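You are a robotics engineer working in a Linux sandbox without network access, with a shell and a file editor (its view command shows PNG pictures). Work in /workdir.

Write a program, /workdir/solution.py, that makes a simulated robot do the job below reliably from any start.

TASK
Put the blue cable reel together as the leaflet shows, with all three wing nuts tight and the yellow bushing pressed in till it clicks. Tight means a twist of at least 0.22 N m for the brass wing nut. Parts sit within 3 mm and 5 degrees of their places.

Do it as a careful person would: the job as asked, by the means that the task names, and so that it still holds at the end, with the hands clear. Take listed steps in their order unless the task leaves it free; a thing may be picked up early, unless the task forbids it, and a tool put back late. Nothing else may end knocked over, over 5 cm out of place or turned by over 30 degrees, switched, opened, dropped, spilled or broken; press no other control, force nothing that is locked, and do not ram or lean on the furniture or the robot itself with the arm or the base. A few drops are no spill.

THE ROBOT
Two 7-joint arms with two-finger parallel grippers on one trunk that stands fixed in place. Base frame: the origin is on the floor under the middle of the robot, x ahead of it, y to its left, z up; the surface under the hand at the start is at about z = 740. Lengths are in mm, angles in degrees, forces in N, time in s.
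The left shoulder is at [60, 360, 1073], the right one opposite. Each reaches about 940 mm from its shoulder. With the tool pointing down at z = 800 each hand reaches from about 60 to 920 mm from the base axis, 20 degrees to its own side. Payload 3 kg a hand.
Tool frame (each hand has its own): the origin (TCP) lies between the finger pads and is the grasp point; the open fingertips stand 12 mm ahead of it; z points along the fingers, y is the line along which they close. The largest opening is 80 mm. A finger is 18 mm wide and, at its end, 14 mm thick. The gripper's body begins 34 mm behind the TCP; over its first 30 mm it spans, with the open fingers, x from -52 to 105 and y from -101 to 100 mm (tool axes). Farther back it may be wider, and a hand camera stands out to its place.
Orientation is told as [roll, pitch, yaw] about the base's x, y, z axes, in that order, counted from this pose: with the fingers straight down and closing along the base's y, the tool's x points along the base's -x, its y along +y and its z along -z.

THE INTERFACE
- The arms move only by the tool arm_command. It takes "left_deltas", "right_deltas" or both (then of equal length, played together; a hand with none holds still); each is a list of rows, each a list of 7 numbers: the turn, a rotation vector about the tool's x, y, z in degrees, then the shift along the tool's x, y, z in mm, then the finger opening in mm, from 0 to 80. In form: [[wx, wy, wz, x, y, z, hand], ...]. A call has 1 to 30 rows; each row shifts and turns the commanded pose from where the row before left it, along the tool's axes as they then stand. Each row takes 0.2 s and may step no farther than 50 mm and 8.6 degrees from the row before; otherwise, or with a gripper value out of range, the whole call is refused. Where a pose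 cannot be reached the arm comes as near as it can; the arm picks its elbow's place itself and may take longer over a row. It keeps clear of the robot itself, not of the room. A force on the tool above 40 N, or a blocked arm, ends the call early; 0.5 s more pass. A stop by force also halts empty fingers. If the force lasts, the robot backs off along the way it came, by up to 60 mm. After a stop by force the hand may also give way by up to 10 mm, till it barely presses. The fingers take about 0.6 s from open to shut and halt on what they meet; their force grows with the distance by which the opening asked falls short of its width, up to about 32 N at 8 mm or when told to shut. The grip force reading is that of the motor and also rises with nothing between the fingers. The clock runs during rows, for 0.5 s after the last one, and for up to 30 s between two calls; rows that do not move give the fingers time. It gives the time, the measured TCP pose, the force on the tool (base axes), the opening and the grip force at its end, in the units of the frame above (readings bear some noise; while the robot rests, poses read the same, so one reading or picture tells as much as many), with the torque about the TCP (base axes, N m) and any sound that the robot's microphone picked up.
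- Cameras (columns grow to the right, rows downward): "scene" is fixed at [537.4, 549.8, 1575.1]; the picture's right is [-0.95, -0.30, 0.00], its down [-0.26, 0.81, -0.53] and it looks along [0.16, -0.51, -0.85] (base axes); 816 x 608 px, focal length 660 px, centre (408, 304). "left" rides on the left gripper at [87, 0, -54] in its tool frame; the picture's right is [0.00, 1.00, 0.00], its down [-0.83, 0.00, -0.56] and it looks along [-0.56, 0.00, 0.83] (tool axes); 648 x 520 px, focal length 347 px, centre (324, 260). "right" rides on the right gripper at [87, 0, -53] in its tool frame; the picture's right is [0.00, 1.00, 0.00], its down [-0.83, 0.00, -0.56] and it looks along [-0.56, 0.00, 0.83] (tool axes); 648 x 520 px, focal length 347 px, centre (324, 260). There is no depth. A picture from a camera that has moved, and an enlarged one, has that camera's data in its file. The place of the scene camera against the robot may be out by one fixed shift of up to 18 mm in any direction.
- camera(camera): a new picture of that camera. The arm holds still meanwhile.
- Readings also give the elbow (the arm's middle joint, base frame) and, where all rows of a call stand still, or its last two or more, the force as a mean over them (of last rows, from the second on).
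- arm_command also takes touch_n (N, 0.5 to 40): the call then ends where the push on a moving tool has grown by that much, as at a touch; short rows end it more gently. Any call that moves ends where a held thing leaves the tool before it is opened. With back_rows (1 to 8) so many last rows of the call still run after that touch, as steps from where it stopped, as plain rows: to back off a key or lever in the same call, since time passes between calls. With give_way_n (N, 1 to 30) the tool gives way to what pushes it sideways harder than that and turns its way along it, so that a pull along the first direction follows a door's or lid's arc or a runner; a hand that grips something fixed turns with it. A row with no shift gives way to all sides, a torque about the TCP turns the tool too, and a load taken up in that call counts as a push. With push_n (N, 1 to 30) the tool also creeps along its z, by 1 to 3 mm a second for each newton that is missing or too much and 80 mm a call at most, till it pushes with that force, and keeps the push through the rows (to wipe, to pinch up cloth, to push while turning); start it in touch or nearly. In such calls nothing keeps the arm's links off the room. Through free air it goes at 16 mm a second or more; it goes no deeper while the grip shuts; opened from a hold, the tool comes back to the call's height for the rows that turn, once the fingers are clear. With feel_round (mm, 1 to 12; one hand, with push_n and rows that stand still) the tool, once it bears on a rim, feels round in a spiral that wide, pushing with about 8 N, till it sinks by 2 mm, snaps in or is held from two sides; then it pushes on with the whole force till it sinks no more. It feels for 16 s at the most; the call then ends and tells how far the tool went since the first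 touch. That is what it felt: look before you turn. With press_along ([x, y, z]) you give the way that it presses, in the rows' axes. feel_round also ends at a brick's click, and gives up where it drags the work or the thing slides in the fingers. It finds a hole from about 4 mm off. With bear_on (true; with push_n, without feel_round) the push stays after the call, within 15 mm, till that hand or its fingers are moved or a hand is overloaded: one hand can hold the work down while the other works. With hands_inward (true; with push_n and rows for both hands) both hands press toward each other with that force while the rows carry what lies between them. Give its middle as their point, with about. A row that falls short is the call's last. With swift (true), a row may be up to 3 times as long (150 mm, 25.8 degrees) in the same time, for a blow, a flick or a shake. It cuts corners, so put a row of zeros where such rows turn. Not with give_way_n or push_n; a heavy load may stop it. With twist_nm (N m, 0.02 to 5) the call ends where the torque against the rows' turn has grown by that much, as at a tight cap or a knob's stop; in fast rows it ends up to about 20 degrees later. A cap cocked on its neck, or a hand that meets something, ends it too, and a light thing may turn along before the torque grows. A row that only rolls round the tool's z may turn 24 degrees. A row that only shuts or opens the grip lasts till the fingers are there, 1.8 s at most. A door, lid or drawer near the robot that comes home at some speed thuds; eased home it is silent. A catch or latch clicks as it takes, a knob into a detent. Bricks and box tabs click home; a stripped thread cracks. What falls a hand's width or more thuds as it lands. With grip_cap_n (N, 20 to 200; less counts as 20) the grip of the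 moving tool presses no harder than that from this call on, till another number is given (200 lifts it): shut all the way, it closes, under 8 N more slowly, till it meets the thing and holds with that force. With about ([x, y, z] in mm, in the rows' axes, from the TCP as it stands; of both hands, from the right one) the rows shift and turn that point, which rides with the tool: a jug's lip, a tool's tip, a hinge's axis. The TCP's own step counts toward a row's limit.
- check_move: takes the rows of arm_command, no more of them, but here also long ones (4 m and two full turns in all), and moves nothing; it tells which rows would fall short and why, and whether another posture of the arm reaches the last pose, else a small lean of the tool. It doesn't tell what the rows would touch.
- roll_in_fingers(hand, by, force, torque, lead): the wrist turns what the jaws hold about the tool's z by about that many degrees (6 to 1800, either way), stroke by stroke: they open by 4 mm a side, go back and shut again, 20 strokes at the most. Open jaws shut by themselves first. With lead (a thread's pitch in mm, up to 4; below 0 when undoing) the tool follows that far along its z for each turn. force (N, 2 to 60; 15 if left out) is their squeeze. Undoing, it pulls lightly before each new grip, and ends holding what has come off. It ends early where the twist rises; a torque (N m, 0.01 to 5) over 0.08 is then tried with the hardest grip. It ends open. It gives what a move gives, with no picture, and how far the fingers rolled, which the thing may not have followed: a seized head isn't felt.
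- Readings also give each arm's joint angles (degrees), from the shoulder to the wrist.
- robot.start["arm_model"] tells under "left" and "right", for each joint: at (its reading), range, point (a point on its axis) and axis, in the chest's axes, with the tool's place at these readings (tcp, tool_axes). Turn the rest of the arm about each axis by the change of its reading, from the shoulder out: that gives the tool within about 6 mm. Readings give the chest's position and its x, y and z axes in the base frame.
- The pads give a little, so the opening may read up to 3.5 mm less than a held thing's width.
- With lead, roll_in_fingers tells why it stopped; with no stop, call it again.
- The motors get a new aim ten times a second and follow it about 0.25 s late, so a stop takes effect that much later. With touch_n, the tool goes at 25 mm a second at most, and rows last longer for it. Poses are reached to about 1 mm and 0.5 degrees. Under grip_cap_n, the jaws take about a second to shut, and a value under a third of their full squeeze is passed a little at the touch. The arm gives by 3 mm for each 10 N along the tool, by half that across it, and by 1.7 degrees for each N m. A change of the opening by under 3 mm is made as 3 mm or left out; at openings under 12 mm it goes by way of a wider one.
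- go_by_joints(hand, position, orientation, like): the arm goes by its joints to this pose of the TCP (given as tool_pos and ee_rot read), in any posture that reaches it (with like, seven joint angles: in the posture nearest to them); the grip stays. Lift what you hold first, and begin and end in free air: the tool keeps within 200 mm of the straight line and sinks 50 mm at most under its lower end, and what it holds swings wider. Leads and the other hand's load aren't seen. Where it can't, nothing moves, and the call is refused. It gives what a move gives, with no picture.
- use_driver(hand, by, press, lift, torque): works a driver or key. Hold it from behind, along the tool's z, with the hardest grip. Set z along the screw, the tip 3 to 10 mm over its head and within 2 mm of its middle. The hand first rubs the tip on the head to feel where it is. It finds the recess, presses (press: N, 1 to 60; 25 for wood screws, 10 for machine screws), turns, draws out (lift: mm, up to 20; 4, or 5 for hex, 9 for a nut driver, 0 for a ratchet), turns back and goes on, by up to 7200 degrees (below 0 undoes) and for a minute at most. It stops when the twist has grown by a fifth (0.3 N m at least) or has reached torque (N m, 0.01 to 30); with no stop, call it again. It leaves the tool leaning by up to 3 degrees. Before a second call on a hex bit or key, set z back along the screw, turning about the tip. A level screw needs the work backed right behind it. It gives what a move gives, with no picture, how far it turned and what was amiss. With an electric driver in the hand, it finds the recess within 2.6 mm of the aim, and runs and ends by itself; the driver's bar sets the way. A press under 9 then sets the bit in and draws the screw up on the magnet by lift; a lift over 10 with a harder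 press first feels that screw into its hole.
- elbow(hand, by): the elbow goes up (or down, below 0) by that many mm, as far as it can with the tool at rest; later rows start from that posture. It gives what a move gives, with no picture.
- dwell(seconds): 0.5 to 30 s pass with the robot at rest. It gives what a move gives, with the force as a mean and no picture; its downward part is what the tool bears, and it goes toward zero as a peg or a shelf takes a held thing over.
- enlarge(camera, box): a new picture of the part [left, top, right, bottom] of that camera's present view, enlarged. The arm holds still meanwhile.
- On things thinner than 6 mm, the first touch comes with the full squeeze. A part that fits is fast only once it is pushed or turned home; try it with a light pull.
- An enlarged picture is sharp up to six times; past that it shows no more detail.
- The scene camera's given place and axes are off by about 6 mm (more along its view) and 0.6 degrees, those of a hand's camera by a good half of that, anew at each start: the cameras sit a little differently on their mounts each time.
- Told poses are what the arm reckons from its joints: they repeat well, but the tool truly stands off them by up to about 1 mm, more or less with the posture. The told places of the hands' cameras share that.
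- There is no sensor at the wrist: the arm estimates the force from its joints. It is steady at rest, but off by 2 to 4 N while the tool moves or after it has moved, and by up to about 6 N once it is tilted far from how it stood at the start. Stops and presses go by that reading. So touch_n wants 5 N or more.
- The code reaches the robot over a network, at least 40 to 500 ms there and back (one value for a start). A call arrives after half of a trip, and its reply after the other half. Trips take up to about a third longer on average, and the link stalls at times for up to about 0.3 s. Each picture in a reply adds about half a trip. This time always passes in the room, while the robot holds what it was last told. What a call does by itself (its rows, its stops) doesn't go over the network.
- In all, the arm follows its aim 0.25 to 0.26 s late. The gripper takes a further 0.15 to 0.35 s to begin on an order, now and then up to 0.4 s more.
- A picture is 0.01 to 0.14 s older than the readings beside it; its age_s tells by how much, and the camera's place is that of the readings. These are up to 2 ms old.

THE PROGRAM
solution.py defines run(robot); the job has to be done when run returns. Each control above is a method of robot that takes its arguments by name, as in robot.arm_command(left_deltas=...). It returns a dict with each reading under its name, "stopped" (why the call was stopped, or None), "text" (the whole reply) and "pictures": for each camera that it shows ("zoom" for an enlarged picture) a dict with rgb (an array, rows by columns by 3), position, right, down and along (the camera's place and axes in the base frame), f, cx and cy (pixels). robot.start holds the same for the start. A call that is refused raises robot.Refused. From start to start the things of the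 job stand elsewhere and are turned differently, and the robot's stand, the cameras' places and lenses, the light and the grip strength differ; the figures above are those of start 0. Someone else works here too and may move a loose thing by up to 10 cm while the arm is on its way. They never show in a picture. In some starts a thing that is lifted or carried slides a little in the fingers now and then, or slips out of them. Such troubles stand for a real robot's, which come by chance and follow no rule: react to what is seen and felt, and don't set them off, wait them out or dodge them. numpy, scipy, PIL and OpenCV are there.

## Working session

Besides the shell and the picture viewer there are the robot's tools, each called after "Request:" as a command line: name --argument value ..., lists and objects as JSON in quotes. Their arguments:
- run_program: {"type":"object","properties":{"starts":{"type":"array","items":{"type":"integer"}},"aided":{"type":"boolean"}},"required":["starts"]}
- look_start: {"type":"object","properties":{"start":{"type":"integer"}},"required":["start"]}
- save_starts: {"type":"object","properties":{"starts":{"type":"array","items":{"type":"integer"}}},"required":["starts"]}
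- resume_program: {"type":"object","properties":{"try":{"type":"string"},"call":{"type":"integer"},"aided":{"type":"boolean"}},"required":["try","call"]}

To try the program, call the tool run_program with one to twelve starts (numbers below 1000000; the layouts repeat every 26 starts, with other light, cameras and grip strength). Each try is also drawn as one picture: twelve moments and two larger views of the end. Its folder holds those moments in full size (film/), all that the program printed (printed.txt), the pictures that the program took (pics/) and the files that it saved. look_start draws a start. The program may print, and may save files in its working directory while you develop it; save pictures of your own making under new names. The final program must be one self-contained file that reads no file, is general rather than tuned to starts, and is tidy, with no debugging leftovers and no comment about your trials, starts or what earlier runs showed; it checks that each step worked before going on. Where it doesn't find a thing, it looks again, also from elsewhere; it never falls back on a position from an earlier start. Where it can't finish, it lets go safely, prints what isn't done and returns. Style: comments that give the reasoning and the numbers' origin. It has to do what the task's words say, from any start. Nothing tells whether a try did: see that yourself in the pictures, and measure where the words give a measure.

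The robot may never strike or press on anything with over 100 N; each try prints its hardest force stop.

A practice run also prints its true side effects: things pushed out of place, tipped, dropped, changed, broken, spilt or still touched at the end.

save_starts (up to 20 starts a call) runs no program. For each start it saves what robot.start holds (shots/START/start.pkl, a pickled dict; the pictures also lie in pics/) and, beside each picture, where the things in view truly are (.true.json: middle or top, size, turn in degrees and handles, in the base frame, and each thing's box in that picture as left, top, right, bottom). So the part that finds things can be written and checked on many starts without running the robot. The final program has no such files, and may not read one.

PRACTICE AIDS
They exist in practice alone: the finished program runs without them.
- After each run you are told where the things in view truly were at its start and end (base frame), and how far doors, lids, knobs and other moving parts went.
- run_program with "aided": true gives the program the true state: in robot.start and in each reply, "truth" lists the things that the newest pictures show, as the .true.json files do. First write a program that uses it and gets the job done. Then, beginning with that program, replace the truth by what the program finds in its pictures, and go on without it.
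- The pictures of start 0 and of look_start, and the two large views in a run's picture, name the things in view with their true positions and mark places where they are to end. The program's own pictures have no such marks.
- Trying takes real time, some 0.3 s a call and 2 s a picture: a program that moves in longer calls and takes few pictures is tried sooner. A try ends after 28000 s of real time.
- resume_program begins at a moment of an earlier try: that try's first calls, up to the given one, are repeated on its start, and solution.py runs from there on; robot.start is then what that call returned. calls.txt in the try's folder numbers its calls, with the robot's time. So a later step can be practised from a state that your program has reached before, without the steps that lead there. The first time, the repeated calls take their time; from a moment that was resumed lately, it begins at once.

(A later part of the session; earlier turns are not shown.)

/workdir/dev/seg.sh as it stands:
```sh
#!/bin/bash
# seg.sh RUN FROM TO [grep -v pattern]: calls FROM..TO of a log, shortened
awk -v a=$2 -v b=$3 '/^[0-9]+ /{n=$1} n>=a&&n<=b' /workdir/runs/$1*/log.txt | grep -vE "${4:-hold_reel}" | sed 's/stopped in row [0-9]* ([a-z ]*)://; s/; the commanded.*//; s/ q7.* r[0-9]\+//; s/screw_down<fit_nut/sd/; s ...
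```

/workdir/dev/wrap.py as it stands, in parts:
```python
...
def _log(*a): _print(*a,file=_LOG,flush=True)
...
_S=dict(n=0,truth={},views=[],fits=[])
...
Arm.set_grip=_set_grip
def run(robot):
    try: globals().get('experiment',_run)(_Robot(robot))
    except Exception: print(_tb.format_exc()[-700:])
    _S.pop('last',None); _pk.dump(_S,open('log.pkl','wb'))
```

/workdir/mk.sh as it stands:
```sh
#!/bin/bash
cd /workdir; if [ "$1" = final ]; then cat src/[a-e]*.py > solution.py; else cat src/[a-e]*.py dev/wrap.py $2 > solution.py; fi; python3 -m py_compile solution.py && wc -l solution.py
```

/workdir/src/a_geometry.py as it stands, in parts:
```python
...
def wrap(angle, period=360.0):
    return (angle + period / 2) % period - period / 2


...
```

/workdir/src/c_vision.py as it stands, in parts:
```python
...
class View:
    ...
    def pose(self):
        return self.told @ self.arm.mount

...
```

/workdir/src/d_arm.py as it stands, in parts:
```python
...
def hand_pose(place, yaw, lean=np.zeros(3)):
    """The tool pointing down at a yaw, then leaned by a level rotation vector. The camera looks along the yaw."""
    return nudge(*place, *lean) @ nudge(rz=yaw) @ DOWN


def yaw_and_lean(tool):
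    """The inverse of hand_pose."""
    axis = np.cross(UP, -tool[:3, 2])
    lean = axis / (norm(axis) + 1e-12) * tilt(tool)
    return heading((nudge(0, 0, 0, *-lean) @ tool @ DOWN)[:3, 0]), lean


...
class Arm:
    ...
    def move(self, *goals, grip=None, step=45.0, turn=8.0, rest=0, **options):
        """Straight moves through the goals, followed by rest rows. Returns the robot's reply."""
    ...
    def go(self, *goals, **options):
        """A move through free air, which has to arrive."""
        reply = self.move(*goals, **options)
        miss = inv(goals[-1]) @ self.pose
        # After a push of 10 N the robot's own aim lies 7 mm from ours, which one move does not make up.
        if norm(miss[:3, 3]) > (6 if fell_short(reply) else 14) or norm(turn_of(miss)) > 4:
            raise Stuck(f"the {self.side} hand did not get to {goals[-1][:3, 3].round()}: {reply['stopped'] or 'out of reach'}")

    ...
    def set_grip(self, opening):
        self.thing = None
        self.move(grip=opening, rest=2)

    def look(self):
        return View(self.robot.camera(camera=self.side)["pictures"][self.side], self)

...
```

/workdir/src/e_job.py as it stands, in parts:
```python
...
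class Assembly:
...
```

```bash
cd /workdir && N=0 dev/sum.sh 045 | grep -E "####|twists|min sh"; for s in 32 38; do n=$(grep -m1 "STATE.*fit_nut" runs/045_start$s/log.txt | awk '{print $3}'); W=150 FORCE=1 dev/seg.sh 045_start$s $((n-26)) $n 'hold_reel' | sed -E 's/TRUE.*\((\[[^]]*860.0\][^)]*)\).*/TRUE \1/'; done
```

```text
#### /workdir/runs/045_start29/log.txt
twists 313:0.45/w3.3 318:0.45/w3.6 382:0.06/w2.6 387:0.63/w5.3 451:0.05/w2.6 456:0.69/w5.6
min shares {'is_seated<check_reel stave': 0.72, 'see_reel<bring lower flange': 0.53, 'see_reel<bring upper flange': 0.49} lowers 20
#### /workdir/runs/045_start31/log.txt
twists 736:0.33/w2.3 741:0.89/w6.9 805:0.11/w2.6 810:0.83/w6.3 874:0.07/w2.6 879:0.46/w2.6
min shares {'is_seated<check_reel stave': 0.35, 'see_reel<bring lower flange': 0.55, 'see_reel<bring upper flange': 0.64} lowers 15
#### /workdir/runs/045_start32/log.txt
twists 339:0.29/w2.7 344:0.70/w5.9 408:0.39/w2.7 413:1.11/w5.9
min shares {'is_seated<check_reel stave': 0.78, 'see_reel<bring lower flange': 0.75, 'see_reel<bring upper flange': 0.86} lowers 12
#### /workdir/runs/045_start34/log.txt
twists 309:0.19/w2.2 314:0.34/w2.2 378:-0.02/w2.2 383:0.82/w4.4 447:0.16/w2.6 452:0.57/w2.6
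min shares {'is_seated<check_reel stave': 0.78, 'see_reel<bring lower flange': 0.58, 'see_reel<bring upper flange': 0.51} lowers 18
#### /workdir/runs/045_start36/log.txt
twists 263:0.10/w2.3 268:0.58/w2.5 332:0.06/w2.3 337:0.37/w2.5 400:0.11/w2.3 405:0.39/w2.7
min shares {'is_seated<check_reel stave': 0.78, 'see_reel<bring lower flange': 0.75, 'see_reel<bring upper flange': 0.5} lowers 12
#### /workdir/runs/045_start38/log.txt
twists 359:0.02/w2.4 428:0.13/w2.8
min shares {'is_seated<check_reel stave': 0.68, 'see_reel<bring lower flange': 0.69, 'see_reel<bring upper flange': 0.75} lowers 12
254 r sd [674.2 -1.1 869.8] y-25.3 l0.2 f [ 0.3 0.1 -1.1] m0.11 w 17.9 g 1.1 
255 r wind_back<screw_down [674.1 -0.7 870.4] y-174.9 l0.2 f [ 2.6 -0.2 0.3] m0.14 w 17.7 g 0.0 
256 r sd [674.3 -0.9 870.2] y-25.3 l0.0 f [ 1.3 -0.3 0.8] m-0.10 w 17.9 g 0.6 
257 r wind_back<screw_down [674.6 -0.5 870.3] y-174.6 l0.1 f [ 1.3 -1.4 0.8] m-0.04 w 17.7 g 0.1 
258 r sd [674.6 -1.2 869.9] y114.9 l0.3 f [2.1 1.9 0. ] m-0.06 w 17.9 g 0.7 
259 r sd [674.2 -1.5 869.9] y44.9 l0.0 f [ 2.2 0.7 -1.1] m-0.14 w 17.9 g 0.7 
260 r sd [674.4 -1.1 869.6] y-25.2 l0.2 f [ 1.4 -0.5 -0.6] m0.05 w 17.9 g 0.6 
261 r wind_back<screw_down [674.8 -2.1 870.1] y-174.7 l0.3 f [ 1.7 -0.2 2.2] m0.13 w 17.7 g 0.0 
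262 r sd [675.3 -1.1 869.9] y115.0 l0.2 f [ 1. -0.1 0.2] m-0.11 w 17.8 g 0.3 
263 r sd [674.1 -1.5 869.9] y45.0 l0.2 f [ 1.8 -1.2 -1.2] m0.00 w 17.9 g 0.6 
264 r sd [674.2 -1. 870.1] y-25.0 l0.1 f [0.8 0.3 0.8] m0.10 w 18.5 g 3.4 
265 r sd [674.5 -1.3 870.1] y-24.6 l0.0 f [ 1.3 -0.7 0.8] m0.03 w 24.4 g 0.1 
 TRUE [674.0, -1.0, 860.0], 14.0, 0
267 r sd [674.9 -1.5 875. ] y13.5 l0.1 f [ 1.3 -0.5 0.2] m-0.06 w 24.4 g 0.0 
273 r sd [674.2 -1.1 874.7] y13.3 l0.1 f [0.6 1. 0.4] m0.13 w 2.5 g 38.0 
274 r sd [673.8 -0.8 874.7] y-23.5 l0.1 f [-0.7 -1. 0.1] m0.84 w 7.5 g 37.4 
275 r sd [674.7 -1.4 874.7] y-25.0 l0.1 f [ 1.1 -0.2 -0.2] m-0.13 w 23.7 g 0.0 
 TRUE [673.0, -1.0, 860.0], -5.0, 0
277 r sd [674.7 -1.3 874.7] y-25.0 l0.1 f [ 1.2 -0.3 -0.1] m-0.13 w 23.7 g 0.1 
 TRUE [673.0, -1.0, 860.0], -5.0, 0
279 r sd [673.5 -1.2 930. ] y-25.0 l0.1 f [ 2. 0.8 -1. ] m0.10 w 23.7 g 0.0 
280 l sd [678.6 208.5 971.9] y-89.9 l37.9 f [-3.5 0.3 0.2] m0.12 w 0.0 g 26.3 
== STATE 280 fit_nut
274 r sd [711.7 -56.1 870.3] y-25.2 l0.2 f [ 0.1 0.6 -0.3] m0.03 w 17.8 g 0.7 
275 r wind_back<screw_down [711.9 -56.2 870. ] y-175.0 l0.1 f [ 0.2 -0.6 0.4] m-0.02 w 17.8 g 0.2 
276 r sd [712.3 -56.3 869.8] y114.7 l0.1 f [-0.4 0.5 -0.6] m0.04 w 18.2 g 0.5 
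277 r sd [711.8 -56.5 869.8] y44.6 l0.4 f [-0.2 -0.3 -0.7] m-0.06 w 17.8 g 0.7 
278 r sd [711.7 -56.3 869.7] y-24.9 l0.2 f [ 0.6 0.2 -0.8] m0.07 w 18.2 g 0.7 
279 r wind_back<screw_down [711.6 -56.2 869.7] y-174.9 l0.1 f [ 1.2 -0.2 0.4] m-0.03 w 17.8 g 0.0 
280 r sd [712. -56.4 869.8] y114.9 l0.1 f [ 0.7 0.4 -0.7] m0.04 w 18.2 g 1.4 
281 r sd [711.9 -56.5 869.8] y45.1 l0.2 f [-0.2 -0.7 -1.2] m0.02 w 18.2 g 0.6 
282 r sd [712. -56.5 869.9] y-24.8 l0.1 f [ 0.8 -0.6 0.2] m0.00 w 16.8 g 4.1 
283 r sd [712. -56.5 869.9] y-24.8 l0.1 f [ 0.7 -0.9 0.3] m-0.07 w 23.8 g 0.0 
 TRUE [712.0, -56.0, 860.0], 11.0, 0
285 r sd [711.7 -55.6 874.5] y13.4 l0.2 f [ 0.6 -0.6 1.5] m-0.04 w 23.8 g 0.0 
291 r sd [711. -56.5 875.4] y13.0 l0.4 f [ 0.6 -3.2 0.6] m-0.06 w 2.4 g 31.8 
292 r sd [710.5 -56.3 875.3] y-23.8 l0.1 f [-1.4 -2.1 -0.3] m0.75 w 8.0 g 32.0 
293 r sd [710.8 -56.1 874.8] y-25.3 l0.1 f [ 0. -1. 0.] m0.07 w 23.8 g 0.0 
 TRUE [710.0, -56.0, 860.0], -5.0, 0
295 r wind_back<screw_down [710.9 -55.9 874. ] y154.6 l0.5 f [ 0.5 -0.1 1.4] m-0.07 w 23.8 g 0.1 
296 r sd [711.3 -56.2 874.6] y155.6 l0.5 f [ 0. -1.5 1.2] m0.56 w 8.4 g 31.9 
297 r sd [711. -56.3 874.8] y154.6 l0.4 f [-0.7 -0.6 0.1] m0.03 w 24.1 g 0.0 
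 TRUE [710.0, -56.0, 860.0], -5.0, 0
299 r sd [711.6 -56.4 930.4] y154.6 l0.4 f [-0.1 -0.8 -1.2] m0.08 w 24.1 g 0.0 
300 l sd [716.8 155.4 969.3] y-90.1 l37.8 f [-1.1 -0.3 -1.6] m-0.22 w 0.0 g 24.6 
== STATE 300 fit_nut
```

```bash
cd /workdir && sed -n '272,277p' runs/045_start32/calls.txt | cut -c1-120; cat > dev/x6.py <<'E'
TRUTH=0
def _wings(a):
    v=a.look(); t=min((t for t in v.truth if 'wing nut' in t['name']),key=lambda t:norm(np.array(t['centre'][:2])-a.pose[:2,3]))
    u=[x for x in v.truth if 'upper' in x['name']][0]
    _log('  WINGS',t['yaw'],t['centre'],'flange',u['yaw'],u['centre']); _S['t']=t; return t['yaw'],np.array(t['centre'][:2])
def _sweep(a,xy,y0,ys,z=875,stop=9):
    a.move(hand_pose((*xy,z),y0)); a.set_grip(0); out=['w%.1f m%.2f'%(a.width,a.twist)]
    for y in ys:
        r=a.move(hand_pose((*xy,z),y),turn=4); out.append('%d:%.2f/%.1f'%(y,a.twist,a.width))
        if a.width>stop: break
    a.set_grip(24); out.append('free %.2f'%a.twist); _print(*out); _print('wings',_wings(a)[0])
def experiment(robot):
    job=Assembly(robot); a=job.right; a.grip=24; job.left.grip=0
    y,xy=_wings(a); _print(_S['t']); xy=np.array([674.,-1.2])
    _sweep(a,xy,y,y+np.arange(6,61,6))
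    y,_=_wings(a)
    _sweep(a,xy,y,y-np.arange(6,85,6))
E
./mk.sh dev dev/x6.py
```

```text
272 599.2 s arm_command
273 601.1 s arm_command
274 603.9 s arm_command
275 605.9 s arm_command
276 606.3 s camera
277 608.1 s arm_command
1946 solution.py
```

Request:
resume_program --try "045_start32" --call 275 --aided true

```text
start 32: the program ran to its end; ended at 606 s after 0 calls; force stops 0; side effects: rl up is still touched; picture: runs/046_start32/film.png
truly, at the start (base frame, mm): lower reel flange middle [752.0, 43.0, 801.0], turned -90.0 degrees; barrel stave middle [724.0, 334.0, 795.0], turned -82.0 degrees; barrel stave middle [786.0, 344.0, 795.0], turned -82.0 degrees; barrel stave middle [848.0, 353.0, 795.0], turned -82.0 degrees; barrel stave middle [739.0, 232.0, 795.0], turned -82.0 degrees; barrel stave middle [801.0, 241.0, 795.0], turned -82.0 degrees; barrel stave middle [864.0, 250.0, 795.0], turned -82.0 degrees; axle tube middle [581.0, 97.0, 785.0], turned -104.0 degrees; upper reel flange middle [803.0, -218.0, 755.0], turned -91.0 degrees; axle bushing middle [617.0, -121.0, 751.0], turned -118.0 degrees; brass wing nut middle [660.0, 294.0, 749.0], turned -96.0 degrees; brass wing nut middle [626.0, 392.0, 749.0], turned -68.0 degrees; brass wing nut middle [587.0, -227.0, 749.0], turned -60.0 degrees; stave comb middle [795.0, 293.0, 752.0], turned -82.0 degrees
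truly, at the end (base frame, mm): lower reel flange middle [678.0, 53.0, 801.0], turned -95.0 degrees; barrel stave middle [640.0, -3.0, 795.0], turned 146.0 degrees; barrel stave middle [611.0, 58.0, 795.0], turned 86.0 degrees; barrel stave middle [649.0, 114.0, 795.0], turned 26.0 degrees; barrel stave middle [716.0, 109.0, 795.0], turned -34.0 degrees; barrel stave middle [745.0, 48.0, 795.0], turned -94.0 degrees; barrel stave middle [707.0, -8.0, 795.0], turned -154.0 degrees; axle tube middle [678.0, 53.0, 802.0], turned -109.0 degrees; upper reel flange middle [678.0, 53.0, 851.0], turned -95.0 degrees; axle bushing middle [617.0, -121.0, 751.0], turned -118.0 degrees; brass wing nut middle [660.0, 294.0, 749.0], turned -96.0 degrees; brass wing nut middle [626.0, 392.0, 749.0], turned -68.0 degrees; brass wing nut middle [673.0, -1.0, 860.0], turned -5.0 degrees; stave comb middle [795.0, 293.0, 752.0], turned -82.0 degrees; leaflet middle [1073.0, 49.0, 873.0], turned -84.0 degrees
t recent call last):
  File "solution.py", line 1927, in run
    try: globals().get('experiment',_run)(_Robot(robot))
         ~~~~~~~~~~~~~~~~~~~~~~~~~~~~~~~~^^^^^^^^^^^^^^^
  File "solution.py", line 1942, in experiment
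    job=Assembly(robot); a=job.right; a.grip=24; job.left.grip=0
  File "solution.py", line 1115, in __init__
    self.left, self.right = self.arms = Arm(robot, "left"), Arm(robot, "right")
                                        ~~~^^^^^^^^^^^^^^^
  File "solution.py", line 842, in __init__
    self.lens = apply(inv(self.pose), np.array(robot.start["pictures"][side]["position"]))
                                               ~~~~~~~~~~~~~~~~~~~~~~~^^^^^^
KeyError: 'left'
```

```bash
cd /workdir && python3 - <<'E'
s=open('dev/wrap.py').read()
s=s.replace("def run(robot):\n    try: globals()","def run(robot):\n    for side in('left','right'):\n        if side not in robot.start['pictures']: robot.start['pictures'][side]=robot.camera(camera=side)['pictures'][side]\n    try: globals()")
open('dev/wrap.py','w').write(s)
E
./mk.sh dev dev/x6.py
```

```text
1948 solution.py
```

Request:
resume_program --try "045_start32" --call 275 --aided true

```text
start 32: the program ran to its end; ended at 654 s after 36 calls; force stops 0; side effects: rl up is still touched; picture: runs/047_start32/film.png
truly, at the start (base frame, mm): lower reel flange middle [752.0, 43.0, 801.0], turned -90.0 degrees; barrel stave middle [724.0, 334.0, 795.0], turned -82.0 degrees; barrel stave middle [786.0, 344.0, 795.0], turned -82.0 degrees; barrel stave middle [848.0, 353.0, 795.0], turned -82.0 degrees; barrel stave middle [739.0, 232.0, 795.0], turned -82.0 degrees; barrel stave middle [801.0, 241.0, 795.0], turned -82.0 degrees; barrel stave middle [864.0, 250.0, 795.0], turned -82.0 degrees; axle tube middle [581.0, 97.0, 785.0], turned -104.0 degrees; upper reel flange middle [803.0, -218.0, 755.0], turned -91.0 degrees; axle bushing middle [617.0, -121.0, 751.0], turned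 -118.0 degrees; brass wing nut middle [660.0, 294.0, 749.0], turned -96.0 degrees; brass wing nut middle [626.0, 392.0, 749.0], turned -68.0 degrees; brass wing nut middle [587.0, -227.0, 749.0], turned -60.0 degrees; stave comb middle [795.0, 293.0, 752.0], turned -82.0 degrees
truly, at the end (base frame, mm): lower reel flange middle [678.0, 54.0, 801.0], turned -95.0 degrees; barrel stave middle [639.0, -2.0, 795.0], turned 145.0 degrees; barrel stave middle [612.0, 59.0, 795.0], turned 85.0 degrees; barrel stave middle [649.0, 115.0, 795.0], turned 26.0 degrees; barrel stave middle [717.0, 109.0, 795.0], turned -35.0 degrees; barrel stave middle [706.0, -8.0, 795.0], turned -155.0 degrees; axle tube middle [678.0, 53.0, 802.0], turned -109.0 degrees; upper reel flange middle [679.0, 54.0, 851.0], turned -96.0 degrees; axle bushing middle [617.0, -121.0, 751.0], turned -118.0 degrees; brass wing nut middle [673.0, 0.0, 860.0], turned -5.0 degrees; stave comb middle [795.0, 293.0, 752.0], turned -82.0 degrees; leaflet middle [1073.0, 49.0, 873.0], turned -84.0 degrees
{'name': 'brass wing nut', 'centre': [673.0, -1.0, 860.0], 'size': [34.0, 15.0, 19.0], 'yaw': -5.0, 'tilt': 0, 'foot_top_z': [851.0, 869.0]}
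w2.3 m-0.12 1:-0.09/2.3 7:-0.18/2.3 13:-0.27/2.5 19:-0.10/2.3 25:-0.38/2.3 31:-0.09/2.3 37:-0.16/2.3 43:-0.07/2.3 49:-0.09/2.3 55:0.06/2.3 free 0.00
wings 55.0
w2.3 m-0.04 49:-0.05/2.3 43:0.07/2.3 37:0.59/3.0 31:-0.02/2.5 25:0.04/2.5 19:-0.06/2.5 13:0.07/2.5 7:0.27/2.5 1:0.20/2.5 -5:0.03/2.5 -11:0.64/3.5 -17:0.72/5.2 -23:0.69/7.2 -29:0.95/9.2 free -0.04
wings -5.0
```

```bash
cd /workdir && cat > dev/x6.py <<'E'
TRUTH=0
def _wings(a):
    v=a.look(); t=min((t for t in v.truth if 'wing nut' in t['name']),key=lambda t:norm(np.array(t['centre'][:2])-a.pose[:2,3]))
    u=[x for x in v.truth if 'upper' in x['name']][0]; _S['u']=u
    _log('  WINGS',t['yaw'],t['centre'],'flange',u['yaw'],u['centre']); _S['t']=t; return t['yaw'],np.array(t['centre'][:2])
def _try(a,name,off,turn=6,end=-35):
    y,xy=_wings(a); xy=xy+(.7,0); z=875
    a.move(hand_pose((*xy,z),y)); a.set_grip(0)
    a.move(hand_pose((*xy,z),25),turn=6)
    p=np.array([*xy,z])+off
    a.move(hand_pose(p,25),rest=1); f=_S['last']['right_force']
    a.move(hand_pose(p,end),turn=turn); m,w=a.twist,a.width
    a.set_grip(24); m-=a.twist; a.move(hand_pose((*xy,z),end))
    _print(name,np.round(f).tolist(),'m%.2f w%.1f'%(m,w),'wings',_wings(a)[0],_S['t']['centre'][:2],_S['u']['yaw'],_S['u']['centre'][:2])
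def experiment(robot):
    job=Assembly(robot); a=job.right; a.grip=24; job.left.grip=0
    for name,off,turn in (('fast',(0,0,0),22),('up',(0,0,3),6),('down',(0,0,-8),6),('+x',(3,0,0),6),('-x',(-3,0,0),6),('+y',(0,3,0),6),('-y',(0,-3,0),6)):
        _try(a,name,off,turn)
E
./mk.sh dev dev/x6.py
```

```text
1949 solution.py
```

Request:
resume_program --try "045_start32" --call 275 --aided true

```text
start 32: the program ran to its end; ended at 713 s after 65 calls; force stops 0; side effects: rl up is still touched; picture: runs/048_start32/film.png
truly, at the start (base frame, mm): lower reel flange middle [752.0, 43.0, 801.0], turned -90.0 degrees; barrel stave middle [724.0, 334.0, 795.0], turned -82.0 degrees; barrel stave middle [786.0, 344.0, 795.0], turned -82.0 degrees; barrel stave middle [848.0, 353.0, 795.0], turned -82.0 degrees; barrel stave middle [739.0, 232.0, 795.0], turned -82.0 degrees; barrel stave middle [801.0, 241.0, 795.0], turned -82.0 degrees; barrel stave middle [864.0, 250.0, 795.0], turned -82.0 degrees; axle tube middle [581.0, 97.0, 785.0], turned -104.0 degrees; upper reel flange middle [803.0, -218.0, 755.0], turned -91.0 degrees; axle bushing middle [617.0, -121.0, 751.0], turned -118.0 degrees; brass wing nut middle [660.0, 294.0, 749.0], turned -96.0 degrees; brass wing nut middle [626.0, 392.0, 749.0], turned -68.0 degrees; brass wing nut middle [587.0, -227.0, 749.0], turned -60.0 degrees; stave comb middle [795.0, 293.0, 752.0], turned -82.0 degrees
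truly, at the end (base frame, mm): lower reel flange middle [678.0, 55.0, 801.0], turned -96.0 degrees; barrel stave middle [640.0, -1.0, 795.0], turned 145.0 degrees; barrel stave middle [611.0, 61.0, 795.0], turned 86.0 degrees; barrel stave middle [650.0, 116.0, 795.0], turned 25.0 degrees; barrel stave middle [717.0, 110.0, 795.0], turned -35.0 degrees; barrel stave middle [707.0, -6.0, 795.0], turned -155.0 degrees; axle tube middle [678.0, 55.0, 802.0], turned -110.0 degrees; upper reel flange middle [678.0, 55.0, 851.0], turned -96.0 degrees; axle bushing middle [617.0, -121.0, 751.0], turned -118.0 degrees; brass wing nut middle [673.0, 1.0, 860.0], turned -34.0 degrees; stave comb middle [795.0, 293.0, 752.0], turned -82.0 degrees; leaflet middle [1073.0, 49.0, 873.0], turned -84.0 degrees
fast [3.0, 0.0, -1.0] m1.08 w11.1 wings -6.0 [672.0, 0.0] -96.0 [677.0, 53.0]
up [2.0, -0.0, -5.0] m0.03 w2.6 wings -34.0 [672.0, -1.0] -96.0 [677.0, 53.0]
down [-1.0, -3.0, 13.0] m0.33 w2.3 wings -26.0 [672.0, 0.0] -96.0 [677.0, 53.0]
+x [-3.0, -0.0, -0.0] m0.23 w5.1 wings -29.0 [674.0, 0.0] -95.0 [679.0, 53.0]
-x [5.0, -1.0, -1.0] m0.36 w2.3 wings -34.0 [671.0, 0.0] -96.0 [677.0, 53.0]
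+y [2.0, -7.0, 0.0] m0.20 w2.5 wings -34.0 [672.0, 2.0] -96.0 [678.0, 55.0]
-y [3.0, 1.0, 1.0] m0.05 w2.3 wings -34.0 [673.0, 1.0] -96.0 [678.0, 55.0]
```

```bash
cd /workdir && cat > dev/x6.py <<'E'
TRUTH=0
def _wings(a):
    v=a.look(); t=min((t for t in v.truth if 'wing nut' in t['name']),key=lambda t:norm(np.array(t['centre'][:2])-a.pose[:2,3]))
    u=[x for x in v.truth if 'upper' in x['name']][0]; _S['u']=u
    _log('  WINGS',t['yaw'],t['centre'],'flange',u['yaw'],u['centre']); _S['t']=t; return t['yaw'],np.array(t['centre'][:2])
def experiment(robot):
    job=Assembly(robot); a=job.right; a.grip=24; job.left.grip=0
    y,xy=_wings(a); xy=np.array([673.7,-1]); z=875; P=lambda y,dz=0: hand_pose((*xy,z+dz),y)
    a.move(P(y)); a.set_grip(0); a.move(P(35),turn=6); a.set_grip(24); y=35; total=35
    def step(d,pull):
        nonlocal y,total
        if y+d<-30 or y+d>185:
            y2=y+180*(1 if d<0 else -1); a.move(P(y,13),P(y2,13),P(y2),turn=22); y=y2
        a.move(P(y)); a.set_grip(0)
        a.move(P(y,pull),P(y+d,pull),turn=5); m,w,f=a.twist,a.width,_S['last']['right_force'][2]
        a.set_grip(24); y+=d; total+=d
        return '%d:%.2f/%.1f/%.0f'%(total,m-a.twist,w,f)
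    for k in range(3): _print(*[step(-20,3) for _ in range(4)],'wings',_wings(a)[0],_S['u']['yaw'])
    for k in range(3): _print(*[step(20,3) for _ in range(4)],'wings',_wings(a)[0],_S['u']['yaw'])
    for k in range(3): _print(*[step(-20,3) for _ in range(4)],'wings',_wings(a)[0],_S['u']['yaw'])
E
./mk.sh dev dev/x6.py
```

```text
1951 solution.py
```

Request:
resume_program --try "045_start32" --call 275 --aided true

```text
start 32: the program ran to its end; ended at 897 s after 163 calls; force stops 0; side effects: rl up is still touched; picture: runs/049_start32/film.png
truly, at the start (base frame, mm): lower reel flange middle [752.0, 43.0, 801.0], turned -90.0 degrees; barrel stave middle [724.0, 334.0, 795.0], turned -82.0 degrees; barrel stave middle [786.0, 344.0, 795.0], turned -82.0 degrees; barrel stave middle [848.0, 353.0, 795.0], turned -82.0 degrees; barrel stave middle [739.0, 232.0, 795.0], turned -82.0 degrees; barrel stave middle [801.0, 241.0, 795.0], turned -82.0 degrees; barrel stave middle [864.0, 250.0, 795.0], turned -82.0 degrees; axle tube middle [581.0, 97.0, 785.0], turned -104.0 degrees; upper reel flange middle [803.0, -218.0, 755.0], turned -91.0 degrees; axle bushing middle [617.0, -121.0, 751.0], turned -118.0 degrees; brass wing nut middle [660.0, 294.0, 749.0], turned -96.0 degrees; brass wing nut middle [626.0, 392.0, 749.0], turned -68.0 degrees; brass wing nut middle [587.0, -227.0, 749.0], turned -60.0 degrees; stave comb middle [795.0, 293.0, 752.0], turned -82.0 degrees
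truly, at the end (base frame, mm): lower reel flange middle [657.0, 61.0, 801.0], turned -108.0 degrees; barrel stave middle [607.0, 14.0, 795.0], turned 133.0 degrees; barrel stave middle [593.0, 81.0, 795.0], turned 73.0 degrees; barrel stave middle [642.0, 126.0, 795.0], turned 12.0 degrees; barrel stave middle [707.0, 106.0, 795.0], turned -47.0 degrees; barrel stave middle [721.0, 40.0, 795.0], turned -107.0 degrees; barrel stave middle [672.0, -6.0, 795.0], turned -167.0 degrees; axle tube middle [657.0, 61.0, 802.0], turned -122.0 degrees; upper reel flange middle [657.0, 60.0, 851.0], turned -109.0 degrees; axle bushing middle [617.0, -121.0, 751.0], turned -118.0 degrees; brass wing nut middle [640.0, 9.0, 860.0], turned -69.0 degrees; stave comb middle [795.0, 293.0, 752.0], turned -82.0 degrees; leaflet middle [1073.0, 49.0, 873.0], turned -84.0 degrees
15:-0.02/2.5/-7 -5:0.39/2.5/-8 -25:0.03/2.5/-4 -45:0.08/2.3/-9 wings -34.0 -96.0
DROP 38 step<experiment [673.5   1.7 881.2]
-65:0.26/3.2/-8 -85:0.30/4.4/-6 -105:0.56/6.8/-4 -125:-0.04/0.0/0 wings -62.0 -98.0
-145:0.12/0.0/6 -165:0.14/0.0/11 -185:-0.11/0.0/-1 -205:0.00/0.0/1 wings -65.0 -104.0
-185:-0.01/0.0/-0 -165:-0.04/0.0/-1 -145:0.00/0.0/1 -125:-0.21/0.0/-1 wings -65.0 -105.0
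-105:0.20/0.0/1 -85:-0.09/0.0/0 -65:-0.04/0.0/-0 -45:-0.01/0.0/-0 wings -69.0 -109.0
-25:0.16/0.0/1 -5:-0.04/0.0/-0 15:-0.01/0.0/-0 35:0.05/0.0/-0 wings -69.0 -109.0
15:0.00/0.0/-0 -5:0.11/0.0/-1 -25:-0.02/0.0/-0 -45:-0.02/0.0/1 wings -69.0 -109.0
-65:-0.05/0.0/2 -85:0.01/0.0/0 -105:-0.03/0.0/-0 -125:0.15/0.0/-0 wings -69.0 -109.0
-145:-0.03/0.0/-0 -165:0.00/0.0/0 -185:-0.07/0.0/-0 -205:0.19/0.0/0 wings -69.0 -109.0
```

```bash
cd /workdir && cat > dev/x6.py <<'E'
TRUTH=0
def _wings(a):
    v=a.look(); t=min((t for t in v.truth if 'wing nut' in t['name']),key=lambda t:norm(np.array(t['centre'][:2])-a.pose[:2,3]))
    u=[x for x in v.truth if 'upper' in x['name']][0]; _S['u']=u
    _log('  WINGS',t['yaw'],t['centre'],'flange',u['yaw'],u['centre']); _S['t']=t; return t['yaw'],np.array(t['centre'][:2])
def experiment(robot):
    job=Assembly(robot); a=job.right; a.grip=24; h=job.left; h.grip=0
    h.move(rest=4,push_n=20,bear_on=True,press_along=(-h.pose[2,:3]).tolist())
    y,xy=_wings(a); xy=np.array([673.7,-1]); z=869; P=lambda y,dz=0: hand_pose((*xy,z+dz),y)
    total=-5; y=-25
    for k in range(9):
        # wings at total; the hand comes 25 deg ahead of them
        y2=(total-25+30)%180-30
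        if y2<30: y2+=180
        a.move(P(y,19),P(y2,19),P(y2,8),P(y2),turn=22); y=y2
        a.set_grip(0); out=['w%.1f m%.2f'%(a.width,a.twist)]
        for j in range(5):
            y-=12; r=a.move(P(y),turn=4); out.append('%.2f/%.1f'%(a.twist,a.width))
            if a.width>26 or 'crack' in r['text']: break
        m=a.twist; a.set_grip(30); m-=a.twist
        w=_wings(a)[0]; total+=wrap(w-total,180); xy=xy*.5+.5*(np.array(_S['t']['centre'][:2])+(.7,0))
        _print(*out,'drop %.2f lag %d wings %d'%(m,wrap(w-y,180),total),_S['u']['yaw'],_S['t']['centre'][:2])
        if 'crack' in r['text']: break
E
./mk.sh dev dev/x6.py
```

```text
1954 solution.py
```

Request:
resume_program --try "045_start32" --call 275 --aided true

```text
start 32: the program ran to its end; ended at 754 s after 85 calls; force stops 2, the hardest at 44 N; side effects: none; picture: runs/050_start32/film.png
truly, at the start (base frame, mm): lower reel flange middle [752.0, 43.0, 801.0], turned -90.0 degrees; barrel stave middle [724.0, 334.0, 795.0], turned -82.0 degrees; barrel stave middle [786.0, 344.0, 795.0], turned -82.0 degrees; barrel stave middle [848.0, 353.0, 795.0], turned -82.0 degrees; barrel stave middle [739.0, 232.0, 795.0], turned -82.0 degrees; barrel stave middle [801.0, 241.0, 795.0], turned -82.0 degrees; barrel stave middle [864.0, 250.0, 795.0], turned -82.0 degrees; axle tube middle [581.0, 97.0, 785.0], turned -104.0 degrees; upper reel flange middle [803.0, -218.0, 755.0], turned -91.0 degrees; axle bushing middle [617.0, -121.0, 751.0], turned -118.0 degrees; brass wing nut middle [660.0, 294.0, 749.0], turned -96.0 degrees; brass wing nut middle [626.0, 392.0, 749.0], turned -68.0 degrees; brass wing nut middle [587.0, -227.0, 749.0], turned -60.0 degrees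; stave comb middle [795.0, 293.0, 752.0], turned -82.0 degrees
truly, at the end (base frame, mm): lower reel flange middle [648.0, -43.0, 801.0], turned 67.0 degrees; barrel stave middle [710.0, -68.0, 796.0], turned -111.0 degrees; barrel stave middle [655.0, -110.0, 795.0], turned -173.0 degrees; barrel stave middle [593.0, -83.0, 795.0], turned 126.0 degrees; axle tube middle [648.0, -43.0, 802.0], turned 53.0 degrees; upper reel flange middle [647.0, -42.0, 851.0], turned 67.0 degrees; axle bushing middle [571.0, -156.0, 751.0], turned -95.0 degrees; brass wing nut middle [660.0, 294.0, 749.0], turned -96.0 degrees; brass wing nut middle [626.0, 392.0, 749.0], turned -68.0 degrees; brass wing nut middle [669.0, 7.0, 860.0], turned -23.0 degrees; stave comb middle [795.0, 293.0, 752.0], turned -82.0 degrees; leaflet middle [1073.0, 49.0, 873.0], turned -84.0 degrees
w12.9 m-0.10 0.09/13.3 0.17/13.3 0.31/13.3 0.47/13.4 0.34/13.3 drop 0.33 lag 30 wings -60 -96.0 [673.0, -1.0]
w13.0 m-0.12 0.19/13.3 0.47/13.3 0.89/13.7 0.43/13.5 0.48/13.7 drop 0.38 lag 31 wings -114 -95.0 [673.0, 0.0]
w13.0 m0.07 0.58/13.3 0.63/13.7 0.53/13.8 0.66/13.8 0.69/13.8 drop 0.62 lag 32 wings -167 -95.0 [674.0, 0.0]
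w13.1 m0.17 0.69/14.0 1.18/14.6 1.61/17.6 0.54/20.7 0.43/21.8 drop 0.59 lag 65 wings -187 -98.0 [668.0, 2.0]
w13.3 m0.58 0.87/15.3 0.63/20.0 0.66/21.4 0.62/22.4 0.34/22.5 drop 0.00 lag 84 wings -188 -99.0 [667.0, 6.0]
w0.0 m0.06 -0.16/0.0 -0.02/0.0 0.06/0.0 -0.12/2.3 0.18/0.1 drop 0.11 lag 86 wings -187 -101.0 [662.0, 6.0]
w13.3 m0.09 0.20/13.5 0.26/13.5 0.72/13.7 0.45/13.7 0.13/13.0 drop 0.16 lag 23 wings -249 -160.0 [666.0, 7.0]
w4.9 m0.09 0.03/4.9 0.20/4.9 0.32/5.2 0.46/5.2 0.32/5.2 drop 0.42 lag 9 wings -325 125.0 [668.0, 7.0]
w13.0 m0.13 0.16/13.1 0.25/13.0 0.12/13.0 -0.08/13.1 0.22/13.0 drop 0.33 lag 27 wings -383 67.0 [669.0, 7.0]
```

```bash
cd /workdir && cat > dev/x6.py <<'E'
TRUTH=0
def _wings(a):
    v=a.look(); t=min((t for t in v.truth if 'wing nut' in t['name']),key=lambda t:norm(np.array(t['centre'][:2])-a.pose[:2,3]))
    u=[x for x in v.truth if 'upper' in x['name']][0]; _S['u']=u
    _log('  WINGS',t['yaw'],t['centre'],'flange',u['yaw'],u['centre']); _S['t']=t; return t['yaw'],np.array(t['centre'][:2])
def experiment(robot):
    job=Assembly(robot); a=job.right; a.grip=24; h=job.left; h.grip=0
    h.move(rest=4,push_n=15,bear_on=True,press_along=(-h.pose[2,:3]).tolist())
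    xy=np.array([673.7,-1]); z=869; P=lambda y,dz=0,o=(0,0,0): hand_pose(np.array((*xy,z+dz))+o,y)
    a.move(P(-25,19),P(180,19),P(180,8),P(180),turn=22); a.set_grip(0)
    for off in ((0,0,0),(-3,0,0),(0,0,0),(0,-3,0),(0,0,0),(0,3,0),(3,0,0),(0,0,4),(0,0,0),(-3,0,0),(0,0,4),(0,0,0)):
        r=a.move(P(120),P(205),turn=10,twist_nm=1.2); back=a.twist,a.width,bool(r['stopped'])
        a.set_grip(24); w0=_wings(a)[0]; y=w0+180-25 if w0<90 else w0-25
        a.go(P(y)); a.set_grip(0); a.move(P(y,0,off))
        r=a.move(P(100,0,off),P(25,0,off),turn=4,twist_nm=0.9); m,w=a.twist,a.width; y=yaw_and_lean(a.pose)[0]; f=r['right_force']
        a.set_grip(24); m-=a.twist; w1,p=_wings(a); xy=xy*.5+.5*(p+(.7,0))
        _print(off,'from',w0,'to',w1,'STOP' if r['stopped'] else '','hand %d m%.2f w%.1f'%(y-180,m,w),np.round(f).tolist(),p,_S['u']['yaw'],'back',back[2])
        a.go(P(y+25)); a.set_grip(0)
E
./mk.sh dev dev/x6.py
```

```text
1949 solution.py
```

Request:
resume_program --try "045_start32" --call 275 --aided true

```text
start 32: the program ran to its end; ended at 919 s after 139 calls; force stops 0; side effects: rl up is still touched; rl nut2 is still touched; picture: runs/051_start32/film.png
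truly, at the start (base frame, mm): lower reel flange middle [752.0, 43.0, 801.0], turned -90.0 degrees; barrel stave middle [724.0, 334.0, 795.0], turned -82.0 degrees; barrel stave middle [786.0, 344.0, 795.0], turned -82.0 degrees; barrel stave middle [848.0, 353.0, 795.0], turned -82.0 degrees; barrel stave middle [739.0, 232.0, 795.0], turned -82.0 degrees; barrel stave middle [801.0, 241.0, 795.0], turned -82.0 degrees; barrel stave middle [864.0, 250.0, 795.0], turned -82.0 degrees; axle tube middle [581.0, 97.0, 785.0], turned -104.0 degrees; upper reel flange middle [803.0, -218.0, 755.0], turned -91.0 degrees; axle bushing middle [617.0, -121.0, 751.0], turned -118.0 degrees; brass wing nut middle [660.0, 294.0, 749.0], turned -96.0 degrees; brass wing nut middle [626.0, 392.0, 749.0], turned -68.0 degrees; brass wing nut middle [587.0, -227.0, 749.0], turned -60.0 degrees; stave comb middle [795.0, 293.0, 752.0], turned -82.0 degrees
truly, at the end (base frame, mm): lower reel flange middle [677.0, 54.0, 801.0], turned -97.0 degrees; barrel stave middle [635.0, 0.0, 795.0], turned 142.0 degrees; barrel stave middle [611.0, 62.0, 795.0], turned 83.0 degrees; barrel stave middle [650.0, 116.0, 795.0], turned 24.0 degrees; barrel stave middle [717.0, 108.0, 795.0], turned -37.0 degrees; barrel stave middle [703.0, -8.0, 795.0], turned -156.0 degrees; axle tube middle [677.0, 53.0, 802.0], turned -111.0 degrees; upper reel flange middle [676.0, 53.0, 851.0], turned -97.0 degrees; axle bushing middle [617.0, -121.0, 751.0], turned -118.0 degrees; brass wing nut middle [670.0, 0.0, 860.0], turned -56.0 degrees; stave comb middle [795.0, 293.0, 752.0], turned -82.0 degrees; leaflet middle [1073.0, 49.0, 873.0], turned -84.0 degrees
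(0, 0, 0) from -5.0 to -123.0  hand -153 m0.30 w13.5 [-2.0, 1.0, -0.0] [673.  -1.] -96.0 back False
(-3, 0, 0) from -5.0 to -44.0 STOP hand -74 m0.38 w13.4 [2.0, 0.0, 0.0] [670.  -1.] -96.0 back False
(0, 0, 0) from -1.0 to -6.0 STOP hand -37 m0.74 w13.7 [1.0, -1.0, -1.0] [671.  -1.] -96.0 back False
(0, -3, 0) from -6.0 to -54.0 STOP hand -81 m-0.02 w13.0 [3.0, 2.0, 1.0] [670.  -1.] -96.0 back False
(0, 0, 0) from -4.0 to -123.0  hand -154 m0.68 w13.5 [-2.0, 0.0, -0.0] [671.  -1.] -96.0 back False
(0, 3, 0) from -6.0 to -91.0 STOP hand -120 m0.24 w13.3 [1.0, -0.0, 1.0] [671.   0.] -96.0 back False
(3, 0, 0) from -6.0 to -88.0 STOP hand -119 m0.43 w13.4 [2.0, 0.0, 0.0] [674.   0.] -95.0 back False
(0, 0, 4) from -5.0 to -47.0 STOP hand -66 m0.77 w8.7 [1.0, -1.0, -2.0] [671.   0.] -97.0 back False
(0, 0, 0) from -6.0 to -45.0 STOP hand -75 m0.70 w13.5 [1.0, 0.0, 0.0] [672.   0.] -96.0 back False
(-3, 0, 0) from -3.0 to -90.0 STOP hand -120 m0.41 w13.3 [2.0, 1.0, -0.0] [669.   0.] -97.0 back False
(0, 0, 4) from -6.0 to -90.0 STOP hand -121 m0.54 w13.7 [-2.0, -2.0, -6.0] [669.  -1.] -97.0 back False
(0, 0, 0) from 19.0 to -57.0 STOP hand -82 m0.13 w13.0 [-1.0, -1.0, -0.0] [670.   0.] -97.0 back False
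```

```bash
cd /workdir; ls; wc -l src/*; cat mk.sh
```

```text
__pycache__
dev
lay.py
mk.sh
old
pics
runs
shots
solution.py
src
start0
  102 src/a_geometry.py
  292 src/b_parts.py
  387 src/c_vision.py
  221 src/d_arm.py
  813 src/e_job.py
 1815 total
#!/bin/bash
cd /workdir; if [ "$1" = final ]; then cat src/[a-e]*.py > solution.py; else cat src/[a-e]*.py dev/wrap.py $2 > solution.py; fi; python3 -m py_compile solution.py && wc -l solution.py
```

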